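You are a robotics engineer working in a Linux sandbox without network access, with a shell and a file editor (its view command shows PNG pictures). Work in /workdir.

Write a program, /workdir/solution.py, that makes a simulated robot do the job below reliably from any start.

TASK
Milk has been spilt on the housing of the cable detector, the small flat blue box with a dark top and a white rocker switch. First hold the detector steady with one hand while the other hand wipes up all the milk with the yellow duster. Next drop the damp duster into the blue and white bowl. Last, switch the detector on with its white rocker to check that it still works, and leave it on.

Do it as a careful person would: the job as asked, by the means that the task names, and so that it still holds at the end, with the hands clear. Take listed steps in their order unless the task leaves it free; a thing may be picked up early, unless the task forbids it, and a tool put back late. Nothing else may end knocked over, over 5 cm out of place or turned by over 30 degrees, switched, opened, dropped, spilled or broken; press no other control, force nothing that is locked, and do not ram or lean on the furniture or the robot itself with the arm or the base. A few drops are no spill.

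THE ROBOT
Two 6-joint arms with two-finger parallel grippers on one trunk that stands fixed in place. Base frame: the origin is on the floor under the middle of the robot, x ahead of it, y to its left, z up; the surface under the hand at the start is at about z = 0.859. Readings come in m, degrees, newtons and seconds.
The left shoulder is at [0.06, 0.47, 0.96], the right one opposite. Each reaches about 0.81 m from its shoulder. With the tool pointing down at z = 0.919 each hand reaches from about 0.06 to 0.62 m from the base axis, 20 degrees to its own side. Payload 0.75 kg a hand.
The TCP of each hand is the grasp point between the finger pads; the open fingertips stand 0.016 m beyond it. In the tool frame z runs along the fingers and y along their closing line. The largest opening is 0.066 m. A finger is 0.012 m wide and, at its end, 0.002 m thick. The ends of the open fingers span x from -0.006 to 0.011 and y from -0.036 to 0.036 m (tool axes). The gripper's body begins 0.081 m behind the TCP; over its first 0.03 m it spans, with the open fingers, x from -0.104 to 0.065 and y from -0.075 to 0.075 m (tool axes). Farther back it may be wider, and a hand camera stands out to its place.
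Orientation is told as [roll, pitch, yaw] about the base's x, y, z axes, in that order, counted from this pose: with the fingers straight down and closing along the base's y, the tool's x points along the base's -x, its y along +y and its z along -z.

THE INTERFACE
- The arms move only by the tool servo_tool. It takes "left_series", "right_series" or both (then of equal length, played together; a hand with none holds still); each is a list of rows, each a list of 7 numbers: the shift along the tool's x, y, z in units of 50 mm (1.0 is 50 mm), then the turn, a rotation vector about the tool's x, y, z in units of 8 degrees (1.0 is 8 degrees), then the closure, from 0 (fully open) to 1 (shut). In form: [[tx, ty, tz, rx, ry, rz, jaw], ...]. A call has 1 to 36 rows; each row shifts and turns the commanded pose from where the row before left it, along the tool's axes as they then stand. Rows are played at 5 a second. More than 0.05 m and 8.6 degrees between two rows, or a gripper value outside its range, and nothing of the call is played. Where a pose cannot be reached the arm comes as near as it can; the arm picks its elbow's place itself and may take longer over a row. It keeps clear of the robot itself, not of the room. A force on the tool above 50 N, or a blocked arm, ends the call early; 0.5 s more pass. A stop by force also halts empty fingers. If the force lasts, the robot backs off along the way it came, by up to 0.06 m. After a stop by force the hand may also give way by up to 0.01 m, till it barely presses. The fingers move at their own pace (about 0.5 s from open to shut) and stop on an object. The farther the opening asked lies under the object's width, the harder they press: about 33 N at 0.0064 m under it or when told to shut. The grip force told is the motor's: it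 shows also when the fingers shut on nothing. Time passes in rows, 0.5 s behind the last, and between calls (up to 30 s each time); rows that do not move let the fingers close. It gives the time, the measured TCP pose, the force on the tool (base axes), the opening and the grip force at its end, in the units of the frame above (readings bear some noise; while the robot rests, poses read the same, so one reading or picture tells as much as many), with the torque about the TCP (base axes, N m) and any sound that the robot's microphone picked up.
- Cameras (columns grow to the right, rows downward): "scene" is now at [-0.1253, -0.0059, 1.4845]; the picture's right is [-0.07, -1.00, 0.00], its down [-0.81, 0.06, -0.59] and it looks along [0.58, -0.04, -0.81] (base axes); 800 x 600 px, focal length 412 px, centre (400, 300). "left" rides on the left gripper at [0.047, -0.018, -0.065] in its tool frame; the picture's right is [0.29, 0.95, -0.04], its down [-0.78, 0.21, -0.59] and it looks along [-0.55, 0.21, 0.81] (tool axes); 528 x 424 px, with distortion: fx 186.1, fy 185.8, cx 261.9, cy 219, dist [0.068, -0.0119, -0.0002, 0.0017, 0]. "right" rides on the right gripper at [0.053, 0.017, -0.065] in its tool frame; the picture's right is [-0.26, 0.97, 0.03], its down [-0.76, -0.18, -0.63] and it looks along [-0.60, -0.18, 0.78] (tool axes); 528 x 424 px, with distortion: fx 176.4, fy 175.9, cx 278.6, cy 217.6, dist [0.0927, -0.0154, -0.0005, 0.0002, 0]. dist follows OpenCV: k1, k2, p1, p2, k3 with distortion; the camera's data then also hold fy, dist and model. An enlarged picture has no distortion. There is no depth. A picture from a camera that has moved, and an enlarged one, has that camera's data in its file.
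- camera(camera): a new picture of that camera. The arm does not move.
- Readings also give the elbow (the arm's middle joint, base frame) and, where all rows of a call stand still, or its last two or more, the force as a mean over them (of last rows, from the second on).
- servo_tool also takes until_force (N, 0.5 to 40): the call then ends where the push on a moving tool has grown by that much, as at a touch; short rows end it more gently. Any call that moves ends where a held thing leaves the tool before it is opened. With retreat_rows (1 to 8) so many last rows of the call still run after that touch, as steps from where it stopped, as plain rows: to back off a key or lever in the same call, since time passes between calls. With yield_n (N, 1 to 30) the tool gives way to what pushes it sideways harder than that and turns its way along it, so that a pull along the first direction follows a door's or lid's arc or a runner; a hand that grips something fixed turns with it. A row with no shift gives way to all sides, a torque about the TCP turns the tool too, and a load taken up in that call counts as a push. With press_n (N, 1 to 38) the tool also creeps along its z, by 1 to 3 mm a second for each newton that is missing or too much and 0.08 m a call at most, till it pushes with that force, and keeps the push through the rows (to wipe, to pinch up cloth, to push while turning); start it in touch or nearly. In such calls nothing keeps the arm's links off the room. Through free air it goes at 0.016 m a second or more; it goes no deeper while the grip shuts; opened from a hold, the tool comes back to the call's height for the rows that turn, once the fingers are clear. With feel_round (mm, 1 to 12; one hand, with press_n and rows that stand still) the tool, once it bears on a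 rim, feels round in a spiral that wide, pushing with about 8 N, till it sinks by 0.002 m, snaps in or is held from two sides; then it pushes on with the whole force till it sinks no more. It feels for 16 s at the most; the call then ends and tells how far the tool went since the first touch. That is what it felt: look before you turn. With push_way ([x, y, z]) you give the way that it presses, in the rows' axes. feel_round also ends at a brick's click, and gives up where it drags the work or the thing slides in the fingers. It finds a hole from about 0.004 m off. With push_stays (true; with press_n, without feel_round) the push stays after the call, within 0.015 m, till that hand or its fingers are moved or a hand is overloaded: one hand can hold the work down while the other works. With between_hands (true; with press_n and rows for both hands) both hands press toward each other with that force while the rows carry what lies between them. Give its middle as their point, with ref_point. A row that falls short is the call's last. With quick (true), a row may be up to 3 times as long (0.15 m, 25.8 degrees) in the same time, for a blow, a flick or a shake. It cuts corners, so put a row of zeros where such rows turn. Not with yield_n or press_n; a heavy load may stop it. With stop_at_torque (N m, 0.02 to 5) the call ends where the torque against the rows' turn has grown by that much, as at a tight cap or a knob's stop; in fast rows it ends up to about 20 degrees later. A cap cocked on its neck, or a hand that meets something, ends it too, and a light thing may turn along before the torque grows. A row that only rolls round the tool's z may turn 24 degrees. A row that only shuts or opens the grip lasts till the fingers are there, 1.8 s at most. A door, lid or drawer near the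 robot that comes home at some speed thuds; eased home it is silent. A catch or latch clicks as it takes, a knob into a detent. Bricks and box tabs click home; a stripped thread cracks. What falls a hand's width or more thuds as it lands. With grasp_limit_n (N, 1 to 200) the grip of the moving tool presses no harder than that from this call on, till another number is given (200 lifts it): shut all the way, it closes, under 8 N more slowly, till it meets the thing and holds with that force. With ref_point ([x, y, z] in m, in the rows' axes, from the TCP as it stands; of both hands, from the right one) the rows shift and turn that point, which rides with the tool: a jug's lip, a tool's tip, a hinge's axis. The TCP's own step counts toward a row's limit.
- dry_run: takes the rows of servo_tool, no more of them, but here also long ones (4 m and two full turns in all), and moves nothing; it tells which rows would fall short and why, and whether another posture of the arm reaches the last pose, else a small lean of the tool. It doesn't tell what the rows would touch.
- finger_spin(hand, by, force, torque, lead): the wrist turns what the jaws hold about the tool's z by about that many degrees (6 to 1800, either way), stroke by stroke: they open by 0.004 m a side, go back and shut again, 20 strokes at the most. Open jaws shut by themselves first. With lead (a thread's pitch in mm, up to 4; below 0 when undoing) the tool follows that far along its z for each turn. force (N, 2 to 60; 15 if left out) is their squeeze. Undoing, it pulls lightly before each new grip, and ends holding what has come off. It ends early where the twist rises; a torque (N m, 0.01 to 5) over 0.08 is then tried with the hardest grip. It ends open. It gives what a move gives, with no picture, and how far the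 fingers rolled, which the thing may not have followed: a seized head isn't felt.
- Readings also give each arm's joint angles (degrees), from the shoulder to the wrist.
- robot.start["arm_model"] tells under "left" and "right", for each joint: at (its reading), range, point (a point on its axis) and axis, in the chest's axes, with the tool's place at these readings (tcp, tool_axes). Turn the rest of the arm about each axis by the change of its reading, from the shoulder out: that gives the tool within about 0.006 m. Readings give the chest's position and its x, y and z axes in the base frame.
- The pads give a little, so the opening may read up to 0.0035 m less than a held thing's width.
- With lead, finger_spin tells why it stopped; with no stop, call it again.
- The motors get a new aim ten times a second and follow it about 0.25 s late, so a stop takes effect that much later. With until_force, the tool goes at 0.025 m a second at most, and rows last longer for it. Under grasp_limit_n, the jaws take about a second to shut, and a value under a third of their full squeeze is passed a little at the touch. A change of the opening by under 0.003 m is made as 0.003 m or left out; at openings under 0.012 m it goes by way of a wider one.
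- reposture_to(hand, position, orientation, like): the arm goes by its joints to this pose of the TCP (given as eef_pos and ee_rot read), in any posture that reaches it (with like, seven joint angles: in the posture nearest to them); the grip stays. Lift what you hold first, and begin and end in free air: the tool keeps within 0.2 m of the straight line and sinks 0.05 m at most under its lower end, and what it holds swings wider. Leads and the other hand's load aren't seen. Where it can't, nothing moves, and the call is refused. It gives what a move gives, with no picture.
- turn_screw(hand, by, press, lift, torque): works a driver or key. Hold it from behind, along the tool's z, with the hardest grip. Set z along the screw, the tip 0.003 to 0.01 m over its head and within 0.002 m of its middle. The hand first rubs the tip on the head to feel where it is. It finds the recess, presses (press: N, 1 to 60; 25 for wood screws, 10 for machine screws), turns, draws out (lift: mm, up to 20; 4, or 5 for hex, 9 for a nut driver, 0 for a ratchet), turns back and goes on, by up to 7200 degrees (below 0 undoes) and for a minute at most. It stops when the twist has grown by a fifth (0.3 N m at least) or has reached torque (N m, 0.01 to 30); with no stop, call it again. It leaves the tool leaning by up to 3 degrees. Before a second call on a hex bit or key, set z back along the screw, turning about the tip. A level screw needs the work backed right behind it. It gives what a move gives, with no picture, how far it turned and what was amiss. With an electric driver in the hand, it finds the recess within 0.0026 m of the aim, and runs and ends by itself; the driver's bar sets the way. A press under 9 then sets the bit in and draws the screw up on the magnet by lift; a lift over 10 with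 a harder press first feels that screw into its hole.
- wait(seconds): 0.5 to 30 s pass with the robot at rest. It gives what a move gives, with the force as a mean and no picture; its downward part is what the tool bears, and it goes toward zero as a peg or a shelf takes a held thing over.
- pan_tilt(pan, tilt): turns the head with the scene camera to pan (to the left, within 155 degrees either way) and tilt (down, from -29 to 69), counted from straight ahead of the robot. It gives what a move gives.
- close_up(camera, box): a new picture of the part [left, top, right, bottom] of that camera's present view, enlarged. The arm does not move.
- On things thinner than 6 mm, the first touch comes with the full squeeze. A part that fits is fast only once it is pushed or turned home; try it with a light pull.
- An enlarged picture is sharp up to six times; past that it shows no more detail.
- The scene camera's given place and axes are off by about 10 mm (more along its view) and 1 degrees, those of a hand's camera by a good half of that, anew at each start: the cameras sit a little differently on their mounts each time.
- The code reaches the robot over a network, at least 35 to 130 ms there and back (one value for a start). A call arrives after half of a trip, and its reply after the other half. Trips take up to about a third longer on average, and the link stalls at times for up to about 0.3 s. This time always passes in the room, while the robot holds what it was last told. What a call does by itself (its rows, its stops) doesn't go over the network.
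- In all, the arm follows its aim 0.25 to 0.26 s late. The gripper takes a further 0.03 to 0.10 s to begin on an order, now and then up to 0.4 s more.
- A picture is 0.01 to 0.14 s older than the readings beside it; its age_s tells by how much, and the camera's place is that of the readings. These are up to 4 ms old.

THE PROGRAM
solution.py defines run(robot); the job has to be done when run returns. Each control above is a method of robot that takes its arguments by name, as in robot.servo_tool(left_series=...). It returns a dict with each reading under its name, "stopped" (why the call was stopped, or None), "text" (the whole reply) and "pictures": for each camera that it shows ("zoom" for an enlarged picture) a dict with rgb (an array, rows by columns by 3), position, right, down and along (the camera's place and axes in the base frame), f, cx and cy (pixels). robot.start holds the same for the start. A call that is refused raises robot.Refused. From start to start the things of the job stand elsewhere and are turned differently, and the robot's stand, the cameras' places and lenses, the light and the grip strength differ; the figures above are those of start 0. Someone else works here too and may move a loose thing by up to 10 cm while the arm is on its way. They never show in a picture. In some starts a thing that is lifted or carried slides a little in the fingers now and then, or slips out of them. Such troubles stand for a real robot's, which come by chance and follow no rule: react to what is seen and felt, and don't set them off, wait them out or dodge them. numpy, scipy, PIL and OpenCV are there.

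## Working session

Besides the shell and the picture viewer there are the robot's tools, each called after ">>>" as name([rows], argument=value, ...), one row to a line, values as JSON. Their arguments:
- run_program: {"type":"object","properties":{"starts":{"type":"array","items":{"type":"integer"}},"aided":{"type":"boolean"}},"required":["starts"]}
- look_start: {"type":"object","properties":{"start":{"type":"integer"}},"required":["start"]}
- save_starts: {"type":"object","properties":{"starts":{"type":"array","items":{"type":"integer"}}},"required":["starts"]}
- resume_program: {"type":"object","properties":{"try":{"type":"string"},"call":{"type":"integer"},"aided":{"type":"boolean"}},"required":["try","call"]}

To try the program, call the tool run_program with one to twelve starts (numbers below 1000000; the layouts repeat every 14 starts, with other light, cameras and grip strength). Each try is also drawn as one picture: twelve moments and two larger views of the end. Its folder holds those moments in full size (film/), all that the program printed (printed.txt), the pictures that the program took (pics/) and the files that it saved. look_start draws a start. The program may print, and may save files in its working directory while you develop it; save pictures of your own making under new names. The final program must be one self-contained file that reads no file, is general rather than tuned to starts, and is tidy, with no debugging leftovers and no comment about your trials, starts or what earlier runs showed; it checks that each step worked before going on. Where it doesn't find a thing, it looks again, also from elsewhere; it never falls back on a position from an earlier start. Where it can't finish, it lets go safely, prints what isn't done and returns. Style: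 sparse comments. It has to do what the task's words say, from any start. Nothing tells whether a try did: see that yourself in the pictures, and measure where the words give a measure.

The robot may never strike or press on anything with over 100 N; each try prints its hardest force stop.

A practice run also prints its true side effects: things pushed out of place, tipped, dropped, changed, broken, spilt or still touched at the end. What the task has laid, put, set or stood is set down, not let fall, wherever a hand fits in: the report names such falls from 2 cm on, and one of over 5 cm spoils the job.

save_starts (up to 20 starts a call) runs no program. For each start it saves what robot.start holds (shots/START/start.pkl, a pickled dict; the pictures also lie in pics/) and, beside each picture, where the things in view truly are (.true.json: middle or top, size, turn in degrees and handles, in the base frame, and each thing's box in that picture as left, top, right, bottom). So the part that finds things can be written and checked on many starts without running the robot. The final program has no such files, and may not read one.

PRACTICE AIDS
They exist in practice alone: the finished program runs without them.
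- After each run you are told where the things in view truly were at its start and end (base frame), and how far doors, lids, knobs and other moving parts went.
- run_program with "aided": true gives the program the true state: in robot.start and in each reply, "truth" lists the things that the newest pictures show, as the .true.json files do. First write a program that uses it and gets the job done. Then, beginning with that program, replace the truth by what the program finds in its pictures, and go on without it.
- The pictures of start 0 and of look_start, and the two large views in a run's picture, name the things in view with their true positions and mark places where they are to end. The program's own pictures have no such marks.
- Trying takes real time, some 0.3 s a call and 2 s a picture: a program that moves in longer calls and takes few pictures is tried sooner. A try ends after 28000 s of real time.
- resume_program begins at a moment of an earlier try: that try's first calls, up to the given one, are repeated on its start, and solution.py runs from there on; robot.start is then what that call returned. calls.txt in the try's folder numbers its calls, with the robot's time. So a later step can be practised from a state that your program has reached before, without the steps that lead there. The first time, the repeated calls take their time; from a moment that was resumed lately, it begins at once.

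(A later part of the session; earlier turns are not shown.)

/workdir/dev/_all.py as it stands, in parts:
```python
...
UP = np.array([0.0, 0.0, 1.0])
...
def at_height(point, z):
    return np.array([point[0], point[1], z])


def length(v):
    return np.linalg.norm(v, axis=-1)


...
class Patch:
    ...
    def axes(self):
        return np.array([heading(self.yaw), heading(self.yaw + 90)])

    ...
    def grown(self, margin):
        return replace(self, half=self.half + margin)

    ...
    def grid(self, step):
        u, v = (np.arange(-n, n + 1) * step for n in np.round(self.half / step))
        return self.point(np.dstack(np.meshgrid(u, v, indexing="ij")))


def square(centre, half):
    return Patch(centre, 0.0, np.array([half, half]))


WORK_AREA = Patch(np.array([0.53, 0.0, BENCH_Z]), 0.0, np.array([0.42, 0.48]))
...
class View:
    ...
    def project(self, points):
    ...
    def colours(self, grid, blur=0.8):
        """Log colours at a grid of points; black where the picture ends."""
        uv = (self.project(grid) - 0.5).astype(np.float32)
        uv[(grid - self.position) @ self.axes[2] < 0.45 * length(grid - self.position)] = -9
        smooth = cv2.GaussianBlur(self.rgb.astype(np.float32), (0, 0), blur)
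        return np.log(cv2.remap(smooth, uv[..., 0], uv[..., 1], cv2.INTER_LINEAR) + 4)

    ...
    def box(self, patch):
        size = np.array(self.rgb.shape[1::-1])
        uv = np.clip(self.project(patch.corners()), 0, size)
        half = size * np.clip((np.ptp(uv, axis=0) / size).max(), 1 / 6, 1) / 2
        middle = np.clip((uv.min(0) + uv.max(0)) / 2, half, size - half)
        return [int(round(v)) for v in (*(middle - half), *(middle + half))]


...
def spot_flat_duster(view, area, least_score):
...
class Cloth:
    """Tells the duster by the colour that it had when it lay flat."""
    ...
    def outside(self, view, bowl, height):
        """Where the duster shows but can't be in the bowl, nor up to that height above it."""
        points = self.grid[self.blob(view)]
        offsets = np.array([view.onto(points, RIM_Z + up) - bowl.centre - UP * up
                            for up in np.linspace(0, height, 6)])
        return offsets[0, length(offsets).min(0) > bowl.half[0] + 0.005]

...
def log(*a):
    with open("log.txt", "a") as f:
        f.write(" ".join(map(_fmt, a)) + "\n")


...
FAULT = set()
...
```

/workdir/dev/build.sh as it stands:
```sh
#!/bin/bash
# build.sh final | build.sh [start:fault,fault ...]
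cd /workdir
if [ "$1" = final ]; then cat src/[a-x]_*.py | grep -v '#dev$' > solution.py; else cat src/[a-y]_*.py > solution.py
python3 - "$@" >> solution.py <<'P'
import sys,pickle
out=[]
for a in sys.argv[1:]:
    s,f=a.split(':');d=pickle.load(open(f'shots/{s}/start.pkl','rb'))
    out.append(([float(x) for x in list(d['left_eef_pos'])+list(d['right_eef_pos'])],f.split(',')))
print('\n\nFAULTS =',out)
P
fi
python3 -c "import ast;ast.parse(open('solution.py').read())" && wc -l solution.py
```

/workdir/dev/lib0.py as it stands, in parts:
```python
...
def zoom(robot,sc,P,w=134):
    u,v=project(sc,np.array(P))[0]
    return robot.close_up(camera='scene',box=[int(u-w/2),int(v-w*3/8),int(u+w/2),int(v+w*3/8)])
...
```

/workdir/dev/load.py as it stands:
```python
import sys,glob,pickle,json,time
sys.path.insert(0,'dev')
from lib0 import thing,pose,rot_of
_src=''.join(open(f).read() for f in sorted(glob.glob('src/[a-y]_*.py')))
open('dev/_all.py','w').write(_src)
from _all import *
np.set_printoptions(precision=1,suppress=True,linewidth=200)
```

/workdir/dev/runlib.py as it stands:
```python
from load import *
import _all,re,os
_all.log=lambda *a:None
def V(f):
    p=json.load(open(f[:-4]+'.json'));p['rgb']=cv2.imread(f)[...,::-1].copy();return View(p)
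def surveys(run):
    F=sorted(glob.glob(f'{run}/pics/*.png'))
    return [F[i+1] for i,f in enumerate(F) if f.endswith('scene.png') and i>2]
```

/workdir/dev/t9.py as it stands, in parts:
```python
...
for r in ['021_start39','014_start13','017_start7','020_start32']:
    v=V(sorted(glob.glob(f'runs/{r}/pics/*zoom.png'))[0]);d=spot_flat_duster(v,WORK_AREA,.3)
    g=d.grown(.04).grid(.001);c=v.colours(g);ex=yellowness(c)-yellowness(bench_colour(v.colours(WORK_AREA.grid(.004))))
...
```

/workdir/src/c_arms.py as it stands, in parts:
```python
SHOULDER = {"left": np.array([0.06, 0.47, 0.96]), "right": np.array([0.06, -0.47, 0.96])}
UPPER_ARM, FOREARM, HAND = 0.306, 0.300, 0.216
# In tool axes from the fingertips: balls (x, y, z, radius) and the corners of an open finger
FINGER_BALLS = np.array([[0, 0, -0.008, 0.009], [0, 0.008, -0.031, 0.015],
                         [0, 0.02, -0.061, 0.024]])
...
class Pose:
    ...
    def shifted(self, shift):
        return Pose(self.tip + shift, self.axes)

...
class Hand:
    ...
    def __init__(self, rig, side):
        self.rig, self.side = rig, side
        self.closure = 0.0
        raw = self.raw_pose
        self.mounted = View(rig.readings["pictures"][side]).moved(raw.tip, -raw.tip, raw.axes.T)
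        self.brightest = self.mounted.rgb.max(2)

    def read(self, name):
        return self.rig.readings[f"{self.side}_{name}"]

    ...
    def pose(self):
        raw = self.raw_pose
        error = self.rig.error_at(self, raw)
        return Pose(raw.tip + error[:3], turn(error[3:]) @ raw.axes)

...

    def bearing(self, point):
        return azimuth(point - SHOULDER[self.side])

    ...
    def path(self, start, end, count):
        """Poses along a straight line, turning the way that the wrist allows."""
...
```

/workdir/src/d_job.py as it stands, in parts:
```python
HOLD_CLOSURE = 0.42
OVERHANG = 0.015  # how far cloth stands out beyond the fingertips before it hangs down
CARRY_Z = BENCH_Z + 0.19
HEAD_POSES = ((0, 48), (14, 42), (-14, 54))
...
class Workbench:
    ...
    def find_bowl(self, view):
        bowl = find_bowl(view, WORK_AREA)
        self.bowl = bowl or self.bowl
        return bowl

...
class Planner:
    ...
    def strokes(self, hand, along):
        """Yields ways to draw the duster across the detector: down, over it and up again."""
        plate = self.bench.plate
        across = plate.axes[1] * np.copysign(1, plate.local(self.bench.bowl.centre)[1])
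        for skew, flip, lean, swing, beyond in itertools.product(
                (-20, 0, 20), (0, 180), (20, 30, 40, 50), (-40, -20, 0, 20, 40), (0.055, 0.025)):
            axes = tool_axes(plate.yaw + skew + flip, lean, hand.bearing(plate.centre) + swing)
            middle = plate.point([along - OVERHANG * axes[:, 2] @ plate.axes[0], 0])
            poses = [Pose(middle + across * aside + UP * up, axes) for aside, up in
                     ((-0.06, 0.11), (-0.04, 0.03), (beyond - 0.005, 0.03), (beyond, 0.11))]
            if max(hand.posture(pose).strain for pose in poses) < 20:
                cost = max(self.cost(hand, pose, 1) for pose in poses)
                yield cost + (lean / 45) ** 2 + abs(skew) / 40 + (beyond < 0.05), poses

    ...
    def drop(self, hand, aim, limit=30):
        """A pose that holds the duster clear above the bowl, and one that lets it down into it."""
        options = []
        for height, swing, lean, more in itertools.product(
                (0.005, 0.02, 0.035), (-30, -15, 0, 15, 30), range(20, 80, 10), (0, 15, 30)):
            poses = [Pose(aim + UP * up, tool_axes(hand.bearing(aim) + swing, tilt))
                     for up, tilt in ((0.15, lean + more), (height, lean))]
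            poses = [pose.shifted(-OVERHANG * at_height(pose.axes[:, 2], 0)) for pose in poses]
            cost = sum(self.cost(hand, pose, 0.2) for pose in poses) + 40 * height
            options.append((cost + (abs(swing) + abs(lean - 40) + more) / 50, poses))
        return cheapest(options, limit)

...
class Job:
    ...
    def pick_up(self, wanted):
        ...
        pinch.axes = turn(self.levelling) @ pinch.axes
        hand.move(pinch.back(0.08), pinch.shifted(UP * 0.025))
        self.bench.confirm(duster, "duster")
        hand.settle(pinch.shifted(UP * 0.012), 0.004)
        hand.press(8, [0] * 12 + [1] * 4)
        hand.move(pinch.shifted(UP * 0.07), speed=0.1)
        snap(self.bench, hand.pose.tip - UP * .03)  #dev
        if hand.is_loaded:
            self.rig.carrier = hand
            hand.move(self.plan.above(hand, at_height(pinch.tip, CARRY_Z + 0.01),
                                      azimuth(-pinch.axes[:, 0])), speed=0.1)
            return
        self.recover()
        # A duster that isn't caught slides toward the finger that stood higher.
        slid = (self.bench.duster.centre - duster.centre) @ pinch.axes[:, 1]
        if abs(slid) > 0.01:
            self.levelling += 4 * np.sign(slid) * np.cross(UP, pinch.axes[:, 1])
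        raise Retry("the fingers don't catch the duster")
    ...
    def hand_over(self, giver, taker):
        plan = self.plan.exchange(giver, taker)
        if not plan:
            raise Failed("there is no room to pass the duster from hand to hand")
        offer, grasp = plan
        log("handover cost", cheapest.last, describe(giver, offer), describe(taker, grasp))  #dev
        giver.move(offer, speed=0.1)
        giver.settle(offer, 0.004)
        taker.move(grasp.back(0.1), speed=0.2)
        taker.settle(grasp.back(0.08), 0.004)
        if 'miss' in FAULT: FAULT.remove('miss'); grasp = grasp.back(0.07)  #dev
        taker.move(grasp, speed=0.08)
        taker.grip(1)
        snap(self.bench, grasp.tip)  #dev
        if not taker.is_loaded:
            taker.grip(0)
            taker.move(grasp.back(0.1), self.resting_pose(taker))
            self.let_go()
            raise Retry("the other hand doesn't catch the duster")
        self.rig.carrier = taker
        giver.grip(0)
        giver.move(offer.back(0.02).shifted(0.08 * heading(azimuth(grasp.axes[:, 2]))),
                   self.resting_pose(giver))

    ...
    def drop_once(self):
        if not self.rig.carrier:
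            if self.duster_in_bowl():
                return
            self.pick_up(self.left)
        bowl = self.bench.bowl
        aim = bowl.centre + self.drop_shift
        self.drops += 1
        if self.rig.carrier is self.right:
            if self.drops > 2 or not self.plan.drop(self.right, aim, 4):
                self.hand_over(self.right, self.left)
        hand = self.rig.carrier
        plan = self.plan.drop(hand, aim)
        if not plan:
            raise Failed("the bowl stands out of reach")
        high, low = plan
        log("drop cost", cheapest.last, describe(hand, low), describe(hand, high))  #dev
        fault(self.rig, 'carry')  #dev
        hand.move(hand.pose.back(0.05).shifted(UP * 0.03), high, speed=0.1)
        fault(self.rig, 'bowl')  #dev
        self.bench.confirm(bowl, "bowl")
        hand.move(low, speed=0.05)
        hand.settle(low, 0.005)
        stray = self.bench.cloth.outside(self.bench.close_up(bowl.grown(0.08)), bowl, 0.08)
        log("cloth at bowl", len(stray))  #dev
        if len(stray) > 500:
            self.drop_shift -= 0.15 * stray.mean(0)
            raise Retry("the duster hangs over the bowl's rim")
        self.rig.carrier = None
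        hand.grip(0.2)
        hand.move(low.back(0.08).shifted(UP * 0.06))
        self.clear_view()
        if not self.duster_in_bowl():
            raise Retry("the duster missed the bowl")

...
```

View /workdir/dev/v.png

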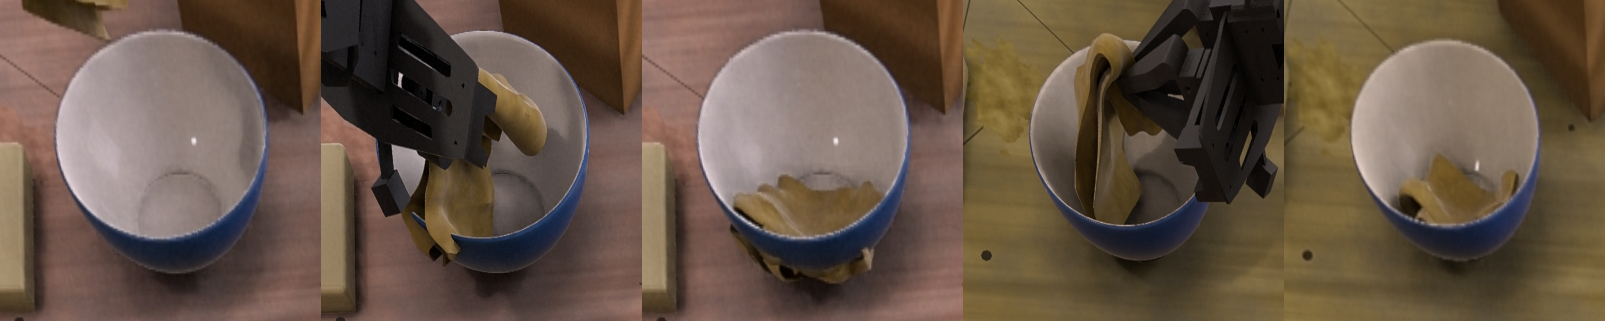

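```bash
cd /workdir && cat > dev/ed.py <<'E'
def edit(p,*pairs):
    s=open(p).read()
    for a,b in pairs:
        assert s.count(a)==1,a
        s=s.replace(a,b)
    open(p,'w').write(s)
E
python3 - <<'E'
import sys;sys.path.insert(0,'dev')
from ed import edit
edit('src/c_arms.py',
('''UPPER_ARM, FOREARM, HAND = 0.306, 0.300, 0.216
''','''UPPER_ARM, FOREARM, HAND = 0.306, 0.300, 0.216
STIFF_LENGTH = 0.025  # how far cloth stands out of the fingers before it hangs down
'''),
('''        self.closure = 0.0
        raw =''','''        self.closure, self.fold = 0.0, STIFF_LENGTH * UP
        raw ='''),
('''    def bearing(self, point):''','''    def carry(self):
        self.rig.carrier, self.fold = self, -STIFF_LENGTH * UP @ self.pose.axes

    def overhang(self, axes):
        """How far aside of the fingertips carried cloth hangs when the tool is turned so."""
        return at_height(axes @ self.fold, 0)

    def bearing(self, point):'''))
edit('src/d_job.py',
('''OVERHANG = 0.015  # how far cloth stands out beyond the fingertips before it hangs down
''',''),
('along - OVERHANG * axes[:, 2] @ plate.axes[0]','along - hand.overhang(axes) @ plate.axes[0]'),
('pose.shifted(-OVERHANG * at_height(pose.axes[:, 2], 0))','pose.shifted(-hand.overhang(pose.axes))'),
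('            self.rig.carrier = hand\n','            hand.carry()\n'),
('        self.rig.carrier = taker\n','        taker.carry()\n'),
('''        log("cloth at bowl", len(stray))  #dev
        if len(stray) > 500:
''','''        stray = stray[length(stray) < bowl.half[0] + 0.03]
        log("cloth at bowl", len(stray))  #dev
        if len(stray) > 60 * self.drops:
'''),
('''        self.drops += 1
''','''        self.drops += 1
        if 'short' in FAULT: FAULT.remove('short'); aim = aim - [0.035, 0, 0]  #dev
'''))
E
cat > dev/t12.py <<'E'
from runlib import *
# the held-in-bowl picture of each run
t=[]
for r in [x for a in sys.argv[1:] for x in sorted(glob.glob(f'runs/{a}*'))]:
    F=sorted(glob.glob(f'{r}/pics/*zoom.png'));v=V(F[0]);d=spot_flat_duster(v,WORK_AREA,.3);C=Cloth(v,d);b=find_bowl(v,WORK_AREA)
    o=V(sorted(glob.glob(f'{r}/pics/*scene.png'))[-1]);bx=o.box(b.grown(.08));want=o.focal[0]*800/(bx[2]-bx[0])
    for f in F[8:]:
        if abs(json.load(open(f[:-4]+'.json'))['f']/want*800/v.rgb.shape[1]-1)>.03:continue
        w=V(f)
        if length(w.project(b.centre)-np.array(w.rgb.shape[1::-1])/2)>60:continue
        s=C.outside(w,b,.08);n=(length(s)<b.half[0]+.03).sum()
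        im=(np.exp(w.colours(square(b.centre,.11).grid(.0011),.4))-4).clip(0,255).astype(np.uint8)[::-1,::-1,::-1].copy()
        cv2.putText(im,f'{r[6:9]}{r[14:]} {n}',(2,12),0,.45,(0,255,255),1);t.append(im)
while len(t)%8:t.append(t[0]*0)
cv2.imwrite('dev/v.png',np.vstack([np.hstack(t[i:i+8]) for i in range(0,len(t),8)]))
E
python3 dev/t12.py 016_start26 016_start17 020 021; sed -i 's/spot_flat_duster(\([a-z.]*\), *WORK_AREA)/spot_flat_duster(\1,WORK_AREA,.3)/' dev/t6.py; timeout 500 python3 dev/t6.py 2>&1 | tail -16 | cut -c1-160
```

```text
 0 wipe  3.2 rev  5.9 pinch  0.2 ho  3.5 dropL  0.2 R 16.3 touchL  0.1 R  1.7 t 2.1 
 1 wipe  2.2 rev  2.0 pinch  0.3 ho  3.2 dropL  0.3 R  9.6 touchL  0.0 R  1.7 t 2.1 
 2 wipe  3.2 rev  2.3 pinch  0.3 ho  3.4 dropL  0.4 R  0.5 touchL  0.3 R  0.7 t 3.2 
 3 wipe  2.3 rev 19.4 pinch  0.2 ho  3.3 dropL  0.5 R  XXX touchL  0.1 R  1.7 t 2.2 
 4 wipe  0.9 rev  1.8 pinch  0.2 ho  3.3 dropL  0.3 R  3.1 touchL  0.3 R  0.8 t 3.3 
 5 wipe  5.3 rev  XXX pinch  0.2 ho  3.5 dropL  0.5 R  XXX touchL  0.0 R  3.1 t 1.6 
 6 wipe  3.3 rev  XXX pinch  0.3 ho  3.5 dropL  0.3 R  1.4 touchL  0.1 R  2.4 t 1.9 
 7 wipe  1.2 rev  1.0 pinch  0.3 ho  3.3 dropL  0.4 R  1.0 touchL  0.2 R  2.1 t 3.2 
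 8 wipe  2.7 rev  XXX pinch  0.2 ho  3.4 dropL  0.2 R  XXX touchL  0.2 R  1.8 t 2.1 
 9 wipe  0.9 rev  1.2 pinch  0.3 ho  3.4 dropL  0.4 R  1.1 touchL  0.2 R  1.5 t 2.8 
10 wipe  1.8 rev  1.3 pinch  0.3 ho  3.3 dropL  0.4 R  0.9 touchL  0.1 R  1.0 t 3.2 
11 wipe  1.7 rev  1.3 pinch  0.3 ho  3.4 dropL  0.4 R  1.9 touchL  0.0 R  1.6 t 2.7 
12 wipe  1.8 rev  1.4 pinch  0.2 ho  3.3 dropL  0.2 R  XXX touchL  0.1 R  2.9 t 2.4 
13 wipe  3.4 rev  XXX pinch  0.2 ho  3.4 dropL  0.2 R  XXX touchL  0.2 R  1.7 t 2.2 
```

View /workdir/dev/v.png

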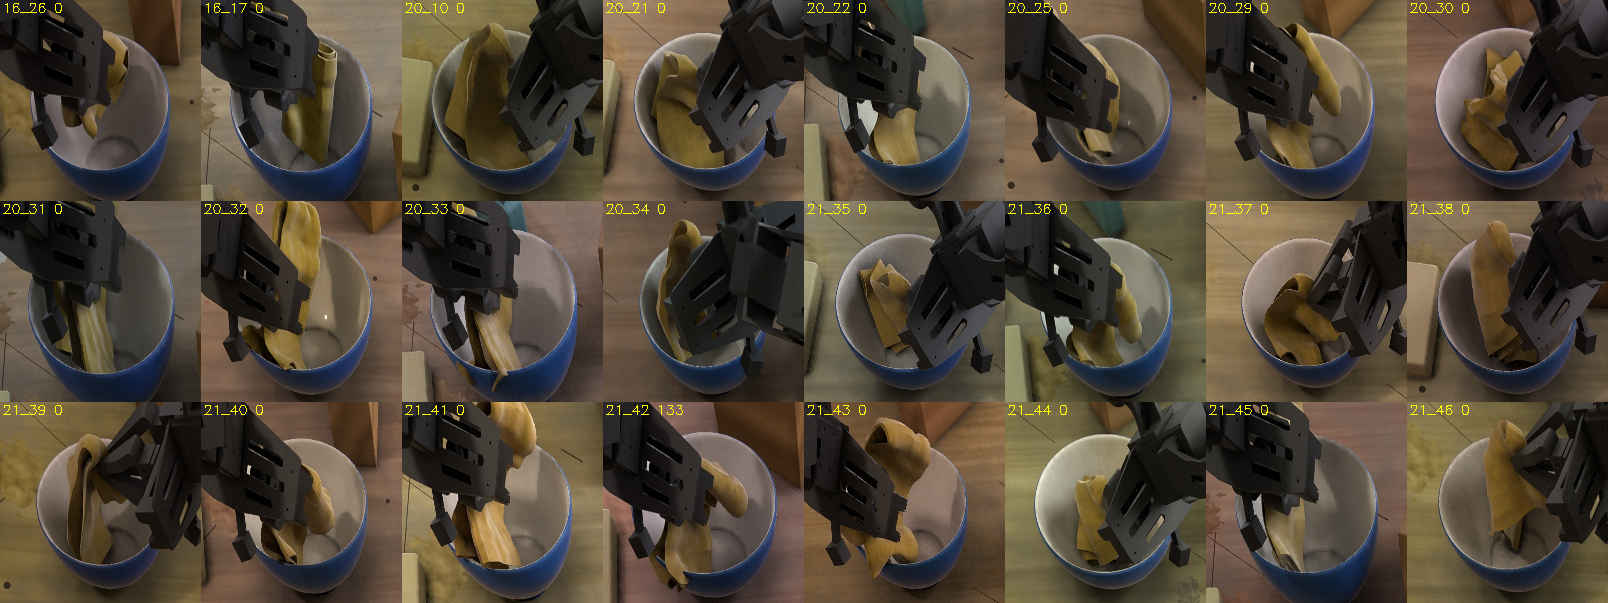

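```bash
cd /workdir && dev/build.sh 36:short
```

```text
1434 solution.py
```

>>> run_program(starts=[33,36,42,43,87,47,48,49,50,55])

```text
start 33: the program ran to its end; ended at 162 s after 109 calls; force stops 0; side effects: none; picture: runs/023_start33/film.png
truly, at the start (base frame, m): yellow duster middle [0.421, -0.129, 0.854], its own corners [[0.398, -0.261, 0.853], [0.398, -0.26, 0.855], [0.378, -0.005, 0.855], [0.376, -0.003, 0.853]], 53% lying open; cable detector middle [0.409, 0.118, 0.867], turned -39.0 degrees; cereal bowl middle [0.716, 0.226, 0.887], turned 0.0 degrees; cable detector switch middle [0.374, 0.147, 0.886], turned to -12.0 degrees (shut -12.0, open 12.0); moisture meter middle [0.362, 0.501, 0.865], turned -130.0 degrees; moisture meter switch middle [0.391, 0.537, 0.882], turned to -12.0 degrees (shut -12.0, open 12.0); pipe press trigger middle [0.364, 0.717, 1.007], slid to -0.0 (shut 0.0, open 0.008); pipe press middle [0.388, 0.724, 1.009], turned -171.0 degrees; press jaw middle [0.3, 0.734, 1.053], slid to -0.0 (shut 0.0, open 0.018)
truly, at the end (base frame, m): yellow duster middle [0.713, 0.228, 0.883], its own corners [[0.718, 0.218, 0.862], [0.731, 0.26, 0.871], [0.713, 0.213, 0.863], [0.712, 0.216, 0.862]], 16% lying open; cable detector middle [0.407, 0.12, 0.867], turned -40.0 degrees; cereal bowl middle [0.716, 0.226, 0.887], turned 0.0 degrees; cable detector switch middle [0.373, 0.149, 0.886], turned to 12.0 degrees (shut -12.0, open 12.0); moisture meter middle [0.362, 0.501, 0.865], turned -130.0 degrees; moisture meter switch middle [0.391, 0.537, 0.882], turned to -12.0 degrees (shut -12.0, open 12.0); pipe press trigger middle [0.364, 0.717, 1.007], slid to -0.0 (shut 0.0, open 0.008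); pipe press middle [0.388, 0.724, 1.009], turned -171.0 degrees; pipe press battery middle [0.395, 0.723, 0.878], turned -171.0 degrees; vice jaw middle [0.645, -0.254, 0.952], slid to 0.0 (shut 0.0, open 0.064)
truly, parts that move: cable detector switch turns from -12 (shut) to 12 (open) degrees: -12 at the start, -12 to 12 on the way, 12 at the end; moisture meter switch turns from -12 (shut) to 12 (open) degrees: -12 at the start, -12 to -12 on the way, -12 at the end; pipe press trigger slides from 0 (shut) to 8 (open) mm: -0 at the start, -0 to -0 on the way, -0 at the end; press jaw slides from 0 (shut) to 18 (open) mm: -0 at the start, -0 to -0 on the way, -0 at the end; vice jaw slides from 0 (shut) to 64 (open) mm: 0 at the start, 0 to 0 on the way, 0 at the end; vice handle turns from 0 (shut) to 2880 (open) degrees: 0 at the start, 0 to 0 on the way, 0 at the end; digital level switch turns from -12 (shut) to 12 (open) degrees: -12 at the start, -12 to -12 on the way, -12 at the end
Done: the milk is wiped up, the duster is in the bowl and the detector is on.

start 36: the program ran to its end; ended at 173 s after 113 calls; force stops 0; side effects: none; picture: runs/023_start36/film.png
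truly, at the start (base frame, m): yellow duster middle [0.383, -0.153, 0.858], its own corners [[0.363, -0.285, 0.858], [0.363, -0.284, 0.859], [0.337, -0.03, 0.859], [0.335, -0.028, 0.858]], 53% lying open; cable detector middle [0.355, 0.083, 0.872], turned 147.0 degrees; cereal bowl middle [0.629, 0.203, 0.89], turned 1.0 degrees; cable detector switch middle [0.393, 0.058, 0.891], turned to -12.0 degrees (shut -12.0, open 12.0); moisture meter middle [0.308, 0.459, 0.87], turned -139.0 degrees; moisture meter switch middle [0.342, 0.489, 0.887], turned to -12.0 degrees (shut -12.0, open 12.0); vice jaw middle [0.61, -0.273, 0.957], slid to 0.0 (shut 0.0, open 0.064)
truly, at the end (base frame, m): yellow duster middle [0.614, 0.215, 0.896], its own corners [[0.581, 0.198, 0.879], [0.588, 0.217, 0.875], [0.592, 0.185, 0.875], [0.591, 0.187, 0.873]], 11% lying open; cable detector middle [0.357, 0.081, 0.872], turned 147.0 degrees; cereal bowl middle [0.629, 0.203, 0.89], turned 1.0 degrees; cable detector switch middle [0.394, 0.057, 0.891], turned to 12.0 degrees (shut -12.0, open 12.0); moisture meter middle [0.308, 0.459, 0.87], turned -139.0 degrees; moisture meter switch middle [0.342, 0.489, 0.887], turned to -12.0 degrees (shut -12.0, open 12.0); pipe press trigger middle [0.304, 0.692, 1.011], slid to -0.0 (shut 0.0, open 0.008); press jaw middle [0.24, 0.707, 1.057], slid to -0.0 (shut 0.0, open 0.018); pipe press middle [0.328, 0.699, 1.014], turned -169.0 degrees; pipe press battery middle [0.336, 0.698, 0.883], turned -169.0 degrees; vice jaw middle [0.61, -0.273, 0.957], slid to 0.0 (shut 0.0, open 0.064); painted skirting length middle [0.582, 0.525, 0.868], turned -84.0 degrees; vice handle middle [0.647, -0.35, 0.901], turned to 0.0 degrees (shut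 0.0, open 2880.0)
truly, parts that move: cable detector switch turns from -12 (shut) to 12 (open) degrees: -12 at the start, -12 to 12 on the way, 12 at the end; moisture meter switch turns from -12 (shut) to 12 (open) degrees: -12 at the start, -12 to -12 on the way, -12 at the end; vice jaw slides from 0 (shut) to 64 (open) mm: 0 at the start, 0 to 0 on the way, 0 at the end; vice handle turns from 0 (shut) to 2880 (open) degrees: 0 at the start, 0 to 0 on the way, 0 at the end; pipe press trigger slides from 0 (shut) to 8 (open) mm: -0 at the start, -0 to -0 on the way, -0 at the end; press jaw slides from 0 (shut) to 18 (open) mm: -0 at the start, -0 to -0 on the way, -0 at the end
Done: the milk is wiped up, the duster is in the bowl and the detector is on.

start 42: the program ran to its end; ended at 163 s after 113 calls; force stops 0; side effects: none; picture: runs/023_start42/film.png
truly, at the start (base frame, m): yellow duster middle [0.359, -0.152, 0.86], its own corners [[0.333, -0.283, 0.86], [0.333, -0.283, 0.862], [0.318, -0.028, 0.862], [0.316, -0.026, 0.86]], 53% lying open; cable detector middle [0.364, 0.093, 0.874], turned 135.0 degrees; cereal bowl middle [0.566, 0.157, 0.891], turned 162.0 degrees; cable detector switch middle [0.396, 0.061, 0.893], turned to -12.0 degrees (shut -12.0, open 12.0); moisture meter middle [0.304, 0.455, 0.872], turned -98.0 degrees; vice jaw middle [0.58, -0.282, 0.959], slid to 0.0 (shut 0.0, open 0.064); moisture meter switch middle [0.31, 0.501, 0.889], turned to -12.0 degrees (shut -12.0, open 12.0)
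truly, at the end (base frame, m): yellow duster middle [0.572, 0.157, 0.885], its own corners [[0.548, 0.143, 0.867], [0.569, 0.143, 0.868], [0.551, 0.133, 0.872], [0.548, 0.135, 0.87]], 17% lying open; cable detector middle [0.368, 0.089, 0.874], turned 135.0 degrees; cereal bowl middle [0.566, 0.157, 0.891], turned 162.0 degrees; cable detector switch middle [0.399, 0.058, 0.893], turned to 12.0 degrees (shut -12.0, open 12.0); moisture meter middle [0.304, 0.455, 0.872], turned -98.0 degrees; moisture meter switch middle [0.31, 0.501, 0.889], turned to -12.0 degrees (shut -12.0, open 12.0); pipe press trigger middle [0.318, 0.695, 1.013], slid to -0.0 (shut 0.0, open 0.008); press jaw middle [0.255, 0.713, 1.059], slid to -0.0 (shut 0.0, open 0.018); pipe press middle [0.342, 0.701, 1.016], turned -172.0 degrees; vice jaw middle [0.58, -0.282, 0.959], slid to 0.0 (shut 0.0, open 0.064); painted skirting length middle [0.554, 0.49, 0.87], turned -90.0 degrees; pipe press battery middle [0.35, 0.7, 0.885], turned -172.0 degrees; vice handle middle [0.614, -0.361, 0.903], turned to 0.0 degrees (shut 0.0, open 2880.0)
truly, parts that move: cable detector switch turns from -12 (shut) to 12 (open) degrees: -12 at the start, -12 to 12 on the way, 12 at the end; vice jaw slides from 0 (shut) to 64 (open) mm: 0 at the start, 0 to 0 on the way, 0 at the end; moisture meter switch turns from -12 (shut) to 12 (open) degrees: -12 at the start, -12 to -12 on the way, -12 at the end; vice handle turns from 0 (shut) to 2880 (open) degrees: 0 at the start, 0 to 0 on the way, 0 at the end; pipe press trigger slides from 0 (shut) to 8 (open) mm: -0 at the start, -0 to -0 on the way, -0 at the end; press jaw slides from 0 (shut) to 18 (open) mm: -0 at the start, -0 to -0 on the way, -0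 at the end
Done: the milk is wiped up, the duster is in the bowl and the detector is on.

start 43: the program ran to its end; ended at 164 s after 111 calls; force stops 0; side effects: none; picture: runs/023_start43/film.png
truly, at the start (base frame, m): yellow duster middle [0.349, -0.091, 0.865], its own corners [[0.32, -0.222, 0.864], [0.32, -0.221, 0.866], [0.311, 0.034, 0.866], [0.31, 0.036, 0.865]], 53% lying open; cable detector middle [0.343, 0.124, 0.879], turned 121.0 degrees; cereal bowl middle [0.546, 0.168, 0.899], turned 57.0 degrees; cable detector switch middle [0.366, 0.085, 0.898], turned to -12.0 degrees (shut -12.0, open 12.0); vice jaw middle [0.567, -0.226, 0.964], slid to 0.0 (shut 0.0, open 0.064); moisture meter middle [0.306, 0.528, 0.877], turned -113.0 degrees; moisture meter switch middle [0.323, 0.571, 0.894], turned to -12.0 degrees (shut -12.0, open 12.0)
truly, at the end (base frame, m): yellow duster middle [0.543, 0.153, 0.897], its own corners [[0.532, 0.196, 0.873], [0.544, 0.201, 0.874], [0.543, 0.185, 0.874], [0.539, 0.187, 0.873]], 22% lying open; cable detector middle [0.344, 0.122, 0.879], turned 121.0 degrees; cereal bowl middle [0.546, 0.168, 0.899], turned 57.0 degrees; cable detector switch middle [0.367, 0.084, 0.898], turned to 12.0 degrees (shut -12.0, open 12.0); moisture meter middle [0.306, 0.528, 0.877], turned -113.0 degrees; moisture meter switch middle [0.323, 0.571, 0.894], turned to -12.0 degrees (shut -12.0, open 12.0); vice jaw middle [0.567, -0.226, 0.964], slid to 0.0 (shut 0.0, open 0.064); pipe press trigger middle [0.327, 0.757, 1.018], slid to -0.0 (shut 0.0, open 0.008); pipe press middle [0.352, 0.762, 1.021], turned -173.0 degrees; vice handle middle [0.599, -0.305, 0.908], turned to 0.0 degrees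 (shut 0.0, open 2880.0); painted skirting length middle [0.563, 0.548, 0.875], turned -92.0 degrees; pipe press battery middle [0.359, 0.761, 0.89], turned -173.0 degrees
truly, parts that move: cable detector switch turns from -12 (shut) to 12 (open) degrees: -12 at the start, -12 to 12 on the way, 12 at the end; vice jaw slides from 0 (shut) to 64 (open) mm: 0 at the start, 0 to 0 on the way, 0 at the end; moisture meter switch turns from -12 (shut) to 12 (open) degrees: -12 at the start, -12 to -12 on the way, -12 at the end; pipe press trigger slides from 0 (shut) to 8 (open) mm: -0 at the start, -0 to -0 on the way, -0 at the end; vice handle turns from 0 (shut) to 2880 (open) degrees: 0 at the start, 0 to 0 on the way, 0 at the end
Done: the milk is wiped up, the duster is in the bowl and the detector is on.

start 87: the program ran to its end; ended at 176 s after 116 calls; force stops 0; side effects: none; picture: runs/023_start87/film.png
truly, at the start (base frame, m): yellow duster middle [0.371, -0.173, 0.869], its own corners [[0.347, -0.305, 0.868], [0.347, -0.304, 0.87], [0.33, -0.05, 0.87], [0.328, -0.047, 0.869]], 53% lying open; cable detector middle [0.374, 0.045, 0.882], turned -38.0 degrees; cereal bowl middle [0.68, 0.182, 0.904], turned 80.0 degrees; cable detector switch middle [0.338, 0.073, 0.901], turned to -12.0 degrees (shut -12.0, open 12.0); moisture meter middle [0.315, 0.456, 0.88], turned -92.0 degrees; moisture meter switch middle [0.317, 0.502, 0.897], turned to -12.0 degrees (shut -12.0, open 12.0); vice jaw middle [0.594, -0.301, 0.967], slid to 0.0 (shut 0.0, open 0.064)
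truly, at the end (base frame, m): yellow duster middle [0.686, 0.184, 0.896], its own corners [[0.649, 0.164, 0.877], [0.68, 0.201, 0.881], [0.693, 0.152, 0.877], [0.662, 0.164, 0.878]], 22% lying open; cable detector middle [0.373, 0.044, 0.882], turned -38.0 degrees; cereal bowl middle [0.68, 0.182, 0.904], turned 80.0 degrees; cable detector switch middle [0.338, 0.072, 0.901], turned to 11.9 degrees (shut -12.0, open 12.0); moisture meter middle [0.315, 0.456, 0.88], turned -92.0 degrees; moisture meter switch middle [0.317, 0.502, 0.897], turned to -12.0 degrees (shut -12.0, open 12.0); press jaw middle [0.258, 0.691, 1.068], slid to -0.0 (shut 0.0, open 0.018); pipe press trigger middle [0.321, 0.673, 1.022], slid to -0.0 (shut 0.0, open 0.008); pipe press middle [0.345, 0.68, 1.025], turned -171.0 degrees; vice jaw middle [0.594, -0.301, 0.967], slid to 0.0 (shut 0.0, open 0.064); pipe press battery middle [0.353, 0.678, 0.893], turned -171.0 degrees; vice handle middle [0.629, -0.379, 0.911], turned to 0.0 degrees (shut 0.0, open 2880.0); painted skirting length middle [0.585, 0.508, 0.878], turned -87.0 degrees
truly, parts that move: cable detector switch turns from -12 (shut) to 12 (open) degrees: -12 at the start, -12 to 12 on the way, 11.9 at the end; moisture meter switch turns from -12 (shut) to 12 (open) degrees: -12 at the start, -12 to -12 on the way, -12 at the end; vice jaw slides from 0 (shut) to 64 (open) mm: 0 at the start, 0 to 0 on the way, 0 at the end; vice handle turns from 0 (shut) to 2880 (open) degrees: 0 at the start, 0 to 0 on the way, 0 at the end; pipe press trigger slides from 0 (shut) to 8 (open) mm: -0 at the start, -0 to -0 on the way, -0 at the end; press jaw slides from 0 (shut) to 18 (open) mm: -0 at the start, -0 to -0 on the way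, -0 at the end
Done: the milk is wiped up, the duster is in the bowl and the detector is on.

start 47: the program ran to its end; ended at 166 s after 113 calls; force stops 0; side effects: none; picture: runs/023_start47/film.png
truly, at the start (base frame, m): yellow duster middle [0.421, -0.129, 0.854], its own corners [[0.398, -0.261, 0.853], [0.398, -0.26, 0.855], [0.378, -0.005, 0.855], [0.376, -0.003, 0.853]], 53% lying open; cable detector middle [0.409, 0.118, 0.867], turned -39.0 degrees; cereal bowl middle [0.716, 0.226, 0.887], turned 0.0 degrees; cable detector switch middle [0.374, 0.147, 0.886], turned to -12.0 degrees (shut -12.0, open 12.0); moisture meter middle [0.362, 0.501, 0.865], turned -130.0 degrees; moisture meter switch middle [0.391, 0.537, 0.882], turned to -12.0 degrees (shut -12.0, open 12.0); vice jaw middle [0.645, -0.254, 0.952], slid to 0.0 (shut 0.0, open 0.064)
truly, at the end (base frame, m): yellow duster middle [0.719, 0.23, 0.878], its own corners [[0.708, 0.222, 0.861], [0.718, 0.231, 0.862], [0.716, 0.22, 0.861], [0.698, 0.232, 0.866]], 16% lying open; cable detector middle [0.408, 0.119, 0.867], turned -40.0 degrees; cereal bowl middle [0.716, 0.226, 0.887], turned 0.0 degrees; cable detector switch middle [0.374, 0.147, 0.886], turned to 12.0 degrees (shut -12.0, open 12.0); moisture meter middle [0.362, 0.501, 0.865], turned -130.0 degrees; moisture meter switch middle [0.391, 0.537, 0.882], turned to -12.0 degrees (shut -12.0, open 12.0); press jaw middle [0.3, 0.734, 1.053], slid to -0.0 (shut 0.0, open 0.018); pipe press trigger middle [0.364, 0.717, 1.007], slid to -0.0 (shut 0.0, open 0.008); pipe press middle [0.388, 0.724, 1.009], turned -171.0 degrees; pipe press battery middle [0.395, 0.723, 0.878], turned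 -171.0 degrees; vice jaw middle [0.645, -0.254, 0.952], slid to 0.0 (shut 0.0, open 0.064)
truly, parts that move: cable detector switch turns from -12 (shut) to 12 (open) degrees: -12 at the start, -12 to 12 on the way, 12 at the end; moisture meter switch turns from -12 (shut) to 12 (open) degrees: -12 at the start, -12 to -12 on the way, -12 at the end; vice jaw slides from 0 (shut) to 64 (open) mm: 0 at the start, 0 to 0 on the way, 0 at the end; press jaw slides from 0 (shut) to 18 (open) mm: -0 at the start, -0 to -0 on the way, -0 at the end; pipe press trigger slides from 0 (shut) to 8 (open) mm: -0 at the start, -0 to -0 on the way, -0 at the end; vice handle turns from 0 (shut) to 2880 (open) degrees: 0 at the start, 0 to 0 on the way, 0 at the end; digital level switch turns from -12 (shut) to 12 (open) degrees: -12 at the start, -12 to -12 on the way, -12 at the end
Done: the milk is wiped up, the duster is in the bowl and the detector is on.

start 48: the program ran to its end; ended at 474 s after 334 calls; force stops 0; side effects: none; picture: runs/023_start48/film.png
truly, at the start (base frame, m): yellow duster middle [0.294, -0.112, 0.86], its own corners [[0.259, -0.242, 0.86], [0.259, -0.241, 0.861], [0.262, 0.014, 0.861], [0.26, 0.017, 0.86]], 53% lying open; cable detector middle [0.299, 0.133, 0.874], turned -37.0 degrees; cereal bowl middle [0.514, 0.104, 0.894], turned -97.0 degrees; cable detector switch middle [0.262, 0.16, 0.893], turned to -12.0 degrees (shut -12.0, open 12.0); vice jaw middle [0.506, -0.257, 0.959], slid to 0.0 (shut 0.0, open 0.064); vice handle middle [0.534, -0.338, 0.903], turned to 0.0 degrees (shut 0.0, open 2880.0); moisture meter middle [0.287, 0.502, 0.872], turned -80.0 degrees; moisture meter switch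 middle [0.279, 0.547, 0.889], turned to -12.0 degrees (shut -12.0, open 12.0)
truly, at the end (base frame, m): yellow duster middle [0.52, 0.113, 0.896], its own corners [[0.495, 0.129, 0.869], [0.526, 0.13, 0.868], [0.484, 0.101, 0.869], [0.483, 0.102, 0.868]], 17% lying open; cable detector middle [0.296, 0.134, 0.874], turned -38.0 degrees; cereal bowl middle [0.514, 0.104, 0.894], turned -97.0 degrees; cable detector switch middle [0.261, 0.161, 0.893], turned to 12.0 degrees (shut -12.0, open 12.0); moisture meter middle [0.287, 0.502, 0.872], turned -80.0 degrees; moisture meter switch middle [0.279, 0.547, 0.889], turned to -12.0 degrees (shut -12.0, open 12.0); vice jaw middle [0.506, -0.257, 0.959], slid to 0.0 (shut 0.0, open 0.064); vice handle middle [0.534, -0.338, 0.903], turned to 0.0 degrees (shut 0.0, open 2880.0); pipe press trigger middle [0.309, 0.736, 1.013], slid to -0.0 (shut 0.0, open 0.008); pipe press middle [0.334, 0.74, 1.016], turned -175.0 degrees; painted skirting length middle [0.554, 0.559, 0.87], turned -94.0 degrees; pipe press battery middle [0.342, 0.738, 0.885], turned -175.0 degrees
truly, parts that move: cable detector switch turns from -12 (shut) to 12 (open) degrees: -12 at the start, -12 to 12 on the way, 12 at the end; vice jaw slides from 0 (shut) to 64 (open) mm: 0 at the start, 0 to 0 on the way, 0 at the end; vice handle turns from 0 (shut) to 2880 (open) degrees: 0 at the start, 0 to 0 on the way, 0 at the end; moisture meter switch turns from -12 (shut) to 12 (open) degrees: -12 at the start, -12 to -12 on the way, -12 at the end; pipe press trigger slides from 0 (shut) to 8 (open) mm: -0 at the start, -0 to -0 on the way, -0 at the end
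Done: the milk is wiped up, the duster is in the bowl and the detector is on.

start 49: the program ran to its end; ended at 149 s after 103 calls; force stops 0; side effects: none; picture: runs/023_start49/film.png
truly, at the start (base frame, m): yellow duster middle [0.297, -0.148, 0.867], its own corners [[0.257, -0.276, 0.867], [0.258, -0.275, 0.869], [0.27, -0.02, 0.869], [0.268, -0.018, 0.867]], 53% lying open; cable detector middle [0.316, 0.082, 0.881], turned -92.0 degrees; cereal bowl middle [0.483, 0.125, 0.9], turned 168.0 degrees; cable detector switch middle [0.317, 0.127, 0.9], turned to -12.0 degrees (shut -12.0, open 12.0); vice jaw middle [0.503, -0.3, 0.966], slid to 0.0 (shut 0.0, open 0.064); moisture meter middle [0.311, 0.461, 0.879], turned -53.0 degrees; moisture meter switch middle [0.283, 0.498, 0.896], turned to -12.0 degrees (shut -12.0, open 12.0); oak block middle [0.653, 0.021, 0.908], turned 42.0 degrees; painted skirting length middle [0.558, 0.456, 0.877], turned -100.0 degrees; vice handle middle [0.529, -0.382, 0.91], turned to 0.0 degrees (shut 0.0, open 2880.0)
truly, at the end (base frame, m): yellow duster middle [0.479, 0.138, 0.886], its own corners [[0.485, 0.117, 0.875], [0.493, 0.116, 0.875], [0.483, 0.111, 0.877], [0.478, 0.113, 0.876]], 19% lying open; cable detector middle [0.315, 0.084, 0.881], turned -92.0 degrees; cereal bowl middle [0.483, 0.125, 0.9], turned 168.0 degrees; cable detector switch middle [0.316, 0.128, 0.9], turned to 12.0 degrees (shut -12.0, open 12.0); moisture meter switch middle [0.283, 0.498, 0.896], turned to -12.0 degrees (shut -12.0, open 12.0); moisture meter middle [0.311, 0.461, 0.879], turned -53.0 degrees; vice jaw middle [0.503, -0.3, 0.966], slid to 0.0 (shut 0.0, open 0.064); vice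 handle middle [0.529, -0.382, 0.91], turned to 0.0 degrees (shut 0.0, open 2880.0); pipe press trigger middle [0.344, 0.699, 1.02], slid to -0.0 (shut 0.0, open 0.008); pipe press middle [0.369, 0.702, 1.023], turned -178.0 degrees; painted skirting length middle [0.558, 0.456, 0.877], turned -100.0 degrees; pipe press battery middle [0.376, 0.7, 0.892], turned -178.0 degrees
truly, parts that move: cable detector switch turns from -12 (shut) to 12 (open) degrees: -12 at the start, -12 to 12 on the way, 12 at the end; vice jaw slides from 0 (shut) to 64 (open) mm: 0 at the start, 0 to 0 on the way, 0 at the end; moisture meter switch turns from -12 (shut) to 12 (open) degrees: -12 at the start, -12 to -12 on the way, -12 at the end; vice handle turns from 0 (shut) to 2880 (open) degrees: 0 at the start, 0 to 0 on the way, 0 at the end; pipe press trigger slides from 0 (shut) to 8 (open) mm: -0 at the start, -0 to -0 on the way, -0 at the end
Done: the milk is wiped up, the duster is in the bowl and the detector is on.

start 50: the program ran to its end; ended at 264 s after 170 calls; force stops 0; side effects: none; picture: runs/023_start50/film.png
truly, at the start (base frame, m): yellow duster middle [0.383, -0.153, 0.858], its own corners [[0.363, -0.285, 0.858], [0.363, -0.284, 0.859], [0.337, -0.03, 0.859], [0.335, -0.028, 0.858]], 53% lying open; cable detector middle [0.355, 0.083, 0.872], turned 147.0 degrees; cereal bowl middle [0.629, 0.203, 0.89], turned 1.0 degrees; cable detector switch middle [0.393, 0.058, 0.891], turned to -12.0 degrees (shut -12.0, open 12.0); moisture meter middle [0.308, 0.459, 0.87], turned -139.0 degrees; moisture meter switch middle [0.342, 0.489, 0.887], turned to -12.0 degrees (shut -12.0, open 12.0); vice jaw middle [0.61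, -0.273, 0.957], slid to 0.0 (shut 0.0, open 0.064)
truly, at the end (base frame, m): yellow duster middle [0.62, 0.21, 0.884], its own corners [[0.608, 0.191, 0.865], [0.632, 0.218, 0.867], [0.622, 0.177, 0.869], [0.623, 0.179, 0.865]], 17% lying open; cable detector middle [0.357, 0.083, 0.872], turned 146.0 degrees; cereal bowl middle [0.629, 0.203, 0.89], turned 1.0 degrees; cable detector switch middle [0.394, 0.058, 0.891], turned to 12.0 degrees (shut -12.0, open 12.0); moisture meter middle [0.308, 0.459, 0.87], turned -139.0 degrees; moisture meter switch middle [0.342, 0.489, 0.887], turned to -12.0 degrees (shut -12.0, open 12.0); pipe press trigger middle [0.304, 0.692, 1.011], slid to -0.0 (shut 0.0, open 0.008); pipe press middle [0.328, 0.699, 1.014], turned -169.0 degrees; pipe press battery middle [0.336, 0.698, 0.883], turned -169.0 degrees; vice jaw middle [0.61, -0.273, 0.957], slid to 0.0 (shut 0.0, open 0.064); painted skirting length middle [0.582, 0.525, 0.868], turned -84.0 degrees; vice handle middle [0.647, -0.35, 0.901], turned to 0.0 degrees (shut 0.0, open 2880.0)
truly, parts that move: cable detector switch turns from -12 (shut) to 12 (open) degrees: -12 at the start, -12 to 12 on the way, 12 at the end; moisture meter switch turns from -12 (shut) to 12 (open) degrees: -12 at the start, -12 to -12 on the way, -12 at the end; vice jaw slides from 0 (shut) to 64 (open) mm: 0 at the start, 0 to 0 on the way, 0 at the end; vice handle turns from 0 (shut) to 2880 (open) degrees: 0 at the start, 0 to 0 on the way, 0 at the end; pipe press trigger slides from 0 (shut) to 8 (open) mm: -0 at the start, -0 to -0 on the way, -0 at the end
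Done: the milk is wiped up, the duster is in the bowl and the detector is on.

start 55: the program ran to its end; ended at 174 s after 110 calls; force stops 0; side effects: none; picture: runs/023_start55/film.png
truly, at the start (base frame, m): yellow duster middle [0.335, -0.157, 0.867], its own corners [[0.306, -0.289, 0.866], [0.307, -0.288, 0.868], [0.297, -0.033, 0.868], [0.295, -0.03, 0.867]], 53% lying open; cable detector middle [0.352, 0.078, 0.88], turned -16.0 degrees; cereal bowl middle [0.604, 0.186, 0.899], turned -172.0 degrees; cable detector switch middle [0.309, 0.09, 0.899], turned to -12.0 degrees (shut -12.0, open 12.0); moisture meter middle [0.294, 0.476, 0.878], turned -49.0 degrees; vice jaw middle [0.553, -0.291, 0.966], slid to 0.0 (shut 0.0, open 0.064); moisture meter switch middle [0.263, 0.511, 0.895], turned to -12.0 degrees (shut -12.0, open 12.0)
truly, at the end (base frame, m): yellow duster middle [0.6, 0.192, 0.893], its own corners [[0.593, 0.191, 0.874], [0.604, 0.194, 0.874], [0.593, 0.152, 0.885], [0.592, 0.157, 0.874]], 17% lying open; cable detector middle [0.352, 0.078, 0.88], turned -16.0 degrees; cereal bowl middle [0.604, 0.186, 0.899], turned -172.0 degrees; cable detector switch middle [0.309, 0.09, 0.899], turned to 12.0 degrees (shut -12.0, open 12.0); moisture meter switch middle [0.263, 0.511, 0.895], turned to -12.0 degrees (shut -12.0, open 12.0); moisture meter middle [0.294, 0.476, 0.878], turned -49.0 degrees; vice jaw middle [0.553, -0.291, 0.966], slid to 0.0 (shut 0.0, open 0.064); pipe press middle [0.334, 0.696, 1.023], turned -173.0 degrees; vice handle middle [0.586, -0.371, 0.909], turned to 0.0 degrees (shut 0.0, open 2880.0); painted skirting length middle [0.546, 0.513, 0.876], turned -90.0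 degrees; pipe press battery middle [0.341, 0.694, 0.891], turned -173.0 degrees
truly, parts that move: cable detector switch turns from -12 (shut) to 12 (open) degrees: -12 at the start, -12 to 12 on the way, 12 at the end; vice jaw slides from 0 (shut) to 64 (open) mm: 0 at the start, 0 to 0 on the way, 0 at the end; moisture meter switch turns from -12 (shut) to 12 (open) degrees: -12 at the start, -12 to -12 on the way, -12 at the end; vice handle turns from 0 (shut) to 2880 (open) degrees: 0 at the start, 0 to 0 on the way, 0 at the end; digital level switch turns from -12 (shut) to 12 (open) degrees: -12 at the start, -12 to -12 on the way, -12 at the end
Done: the milk is wiped up, the duster is in the bowl and the detector is on.
```

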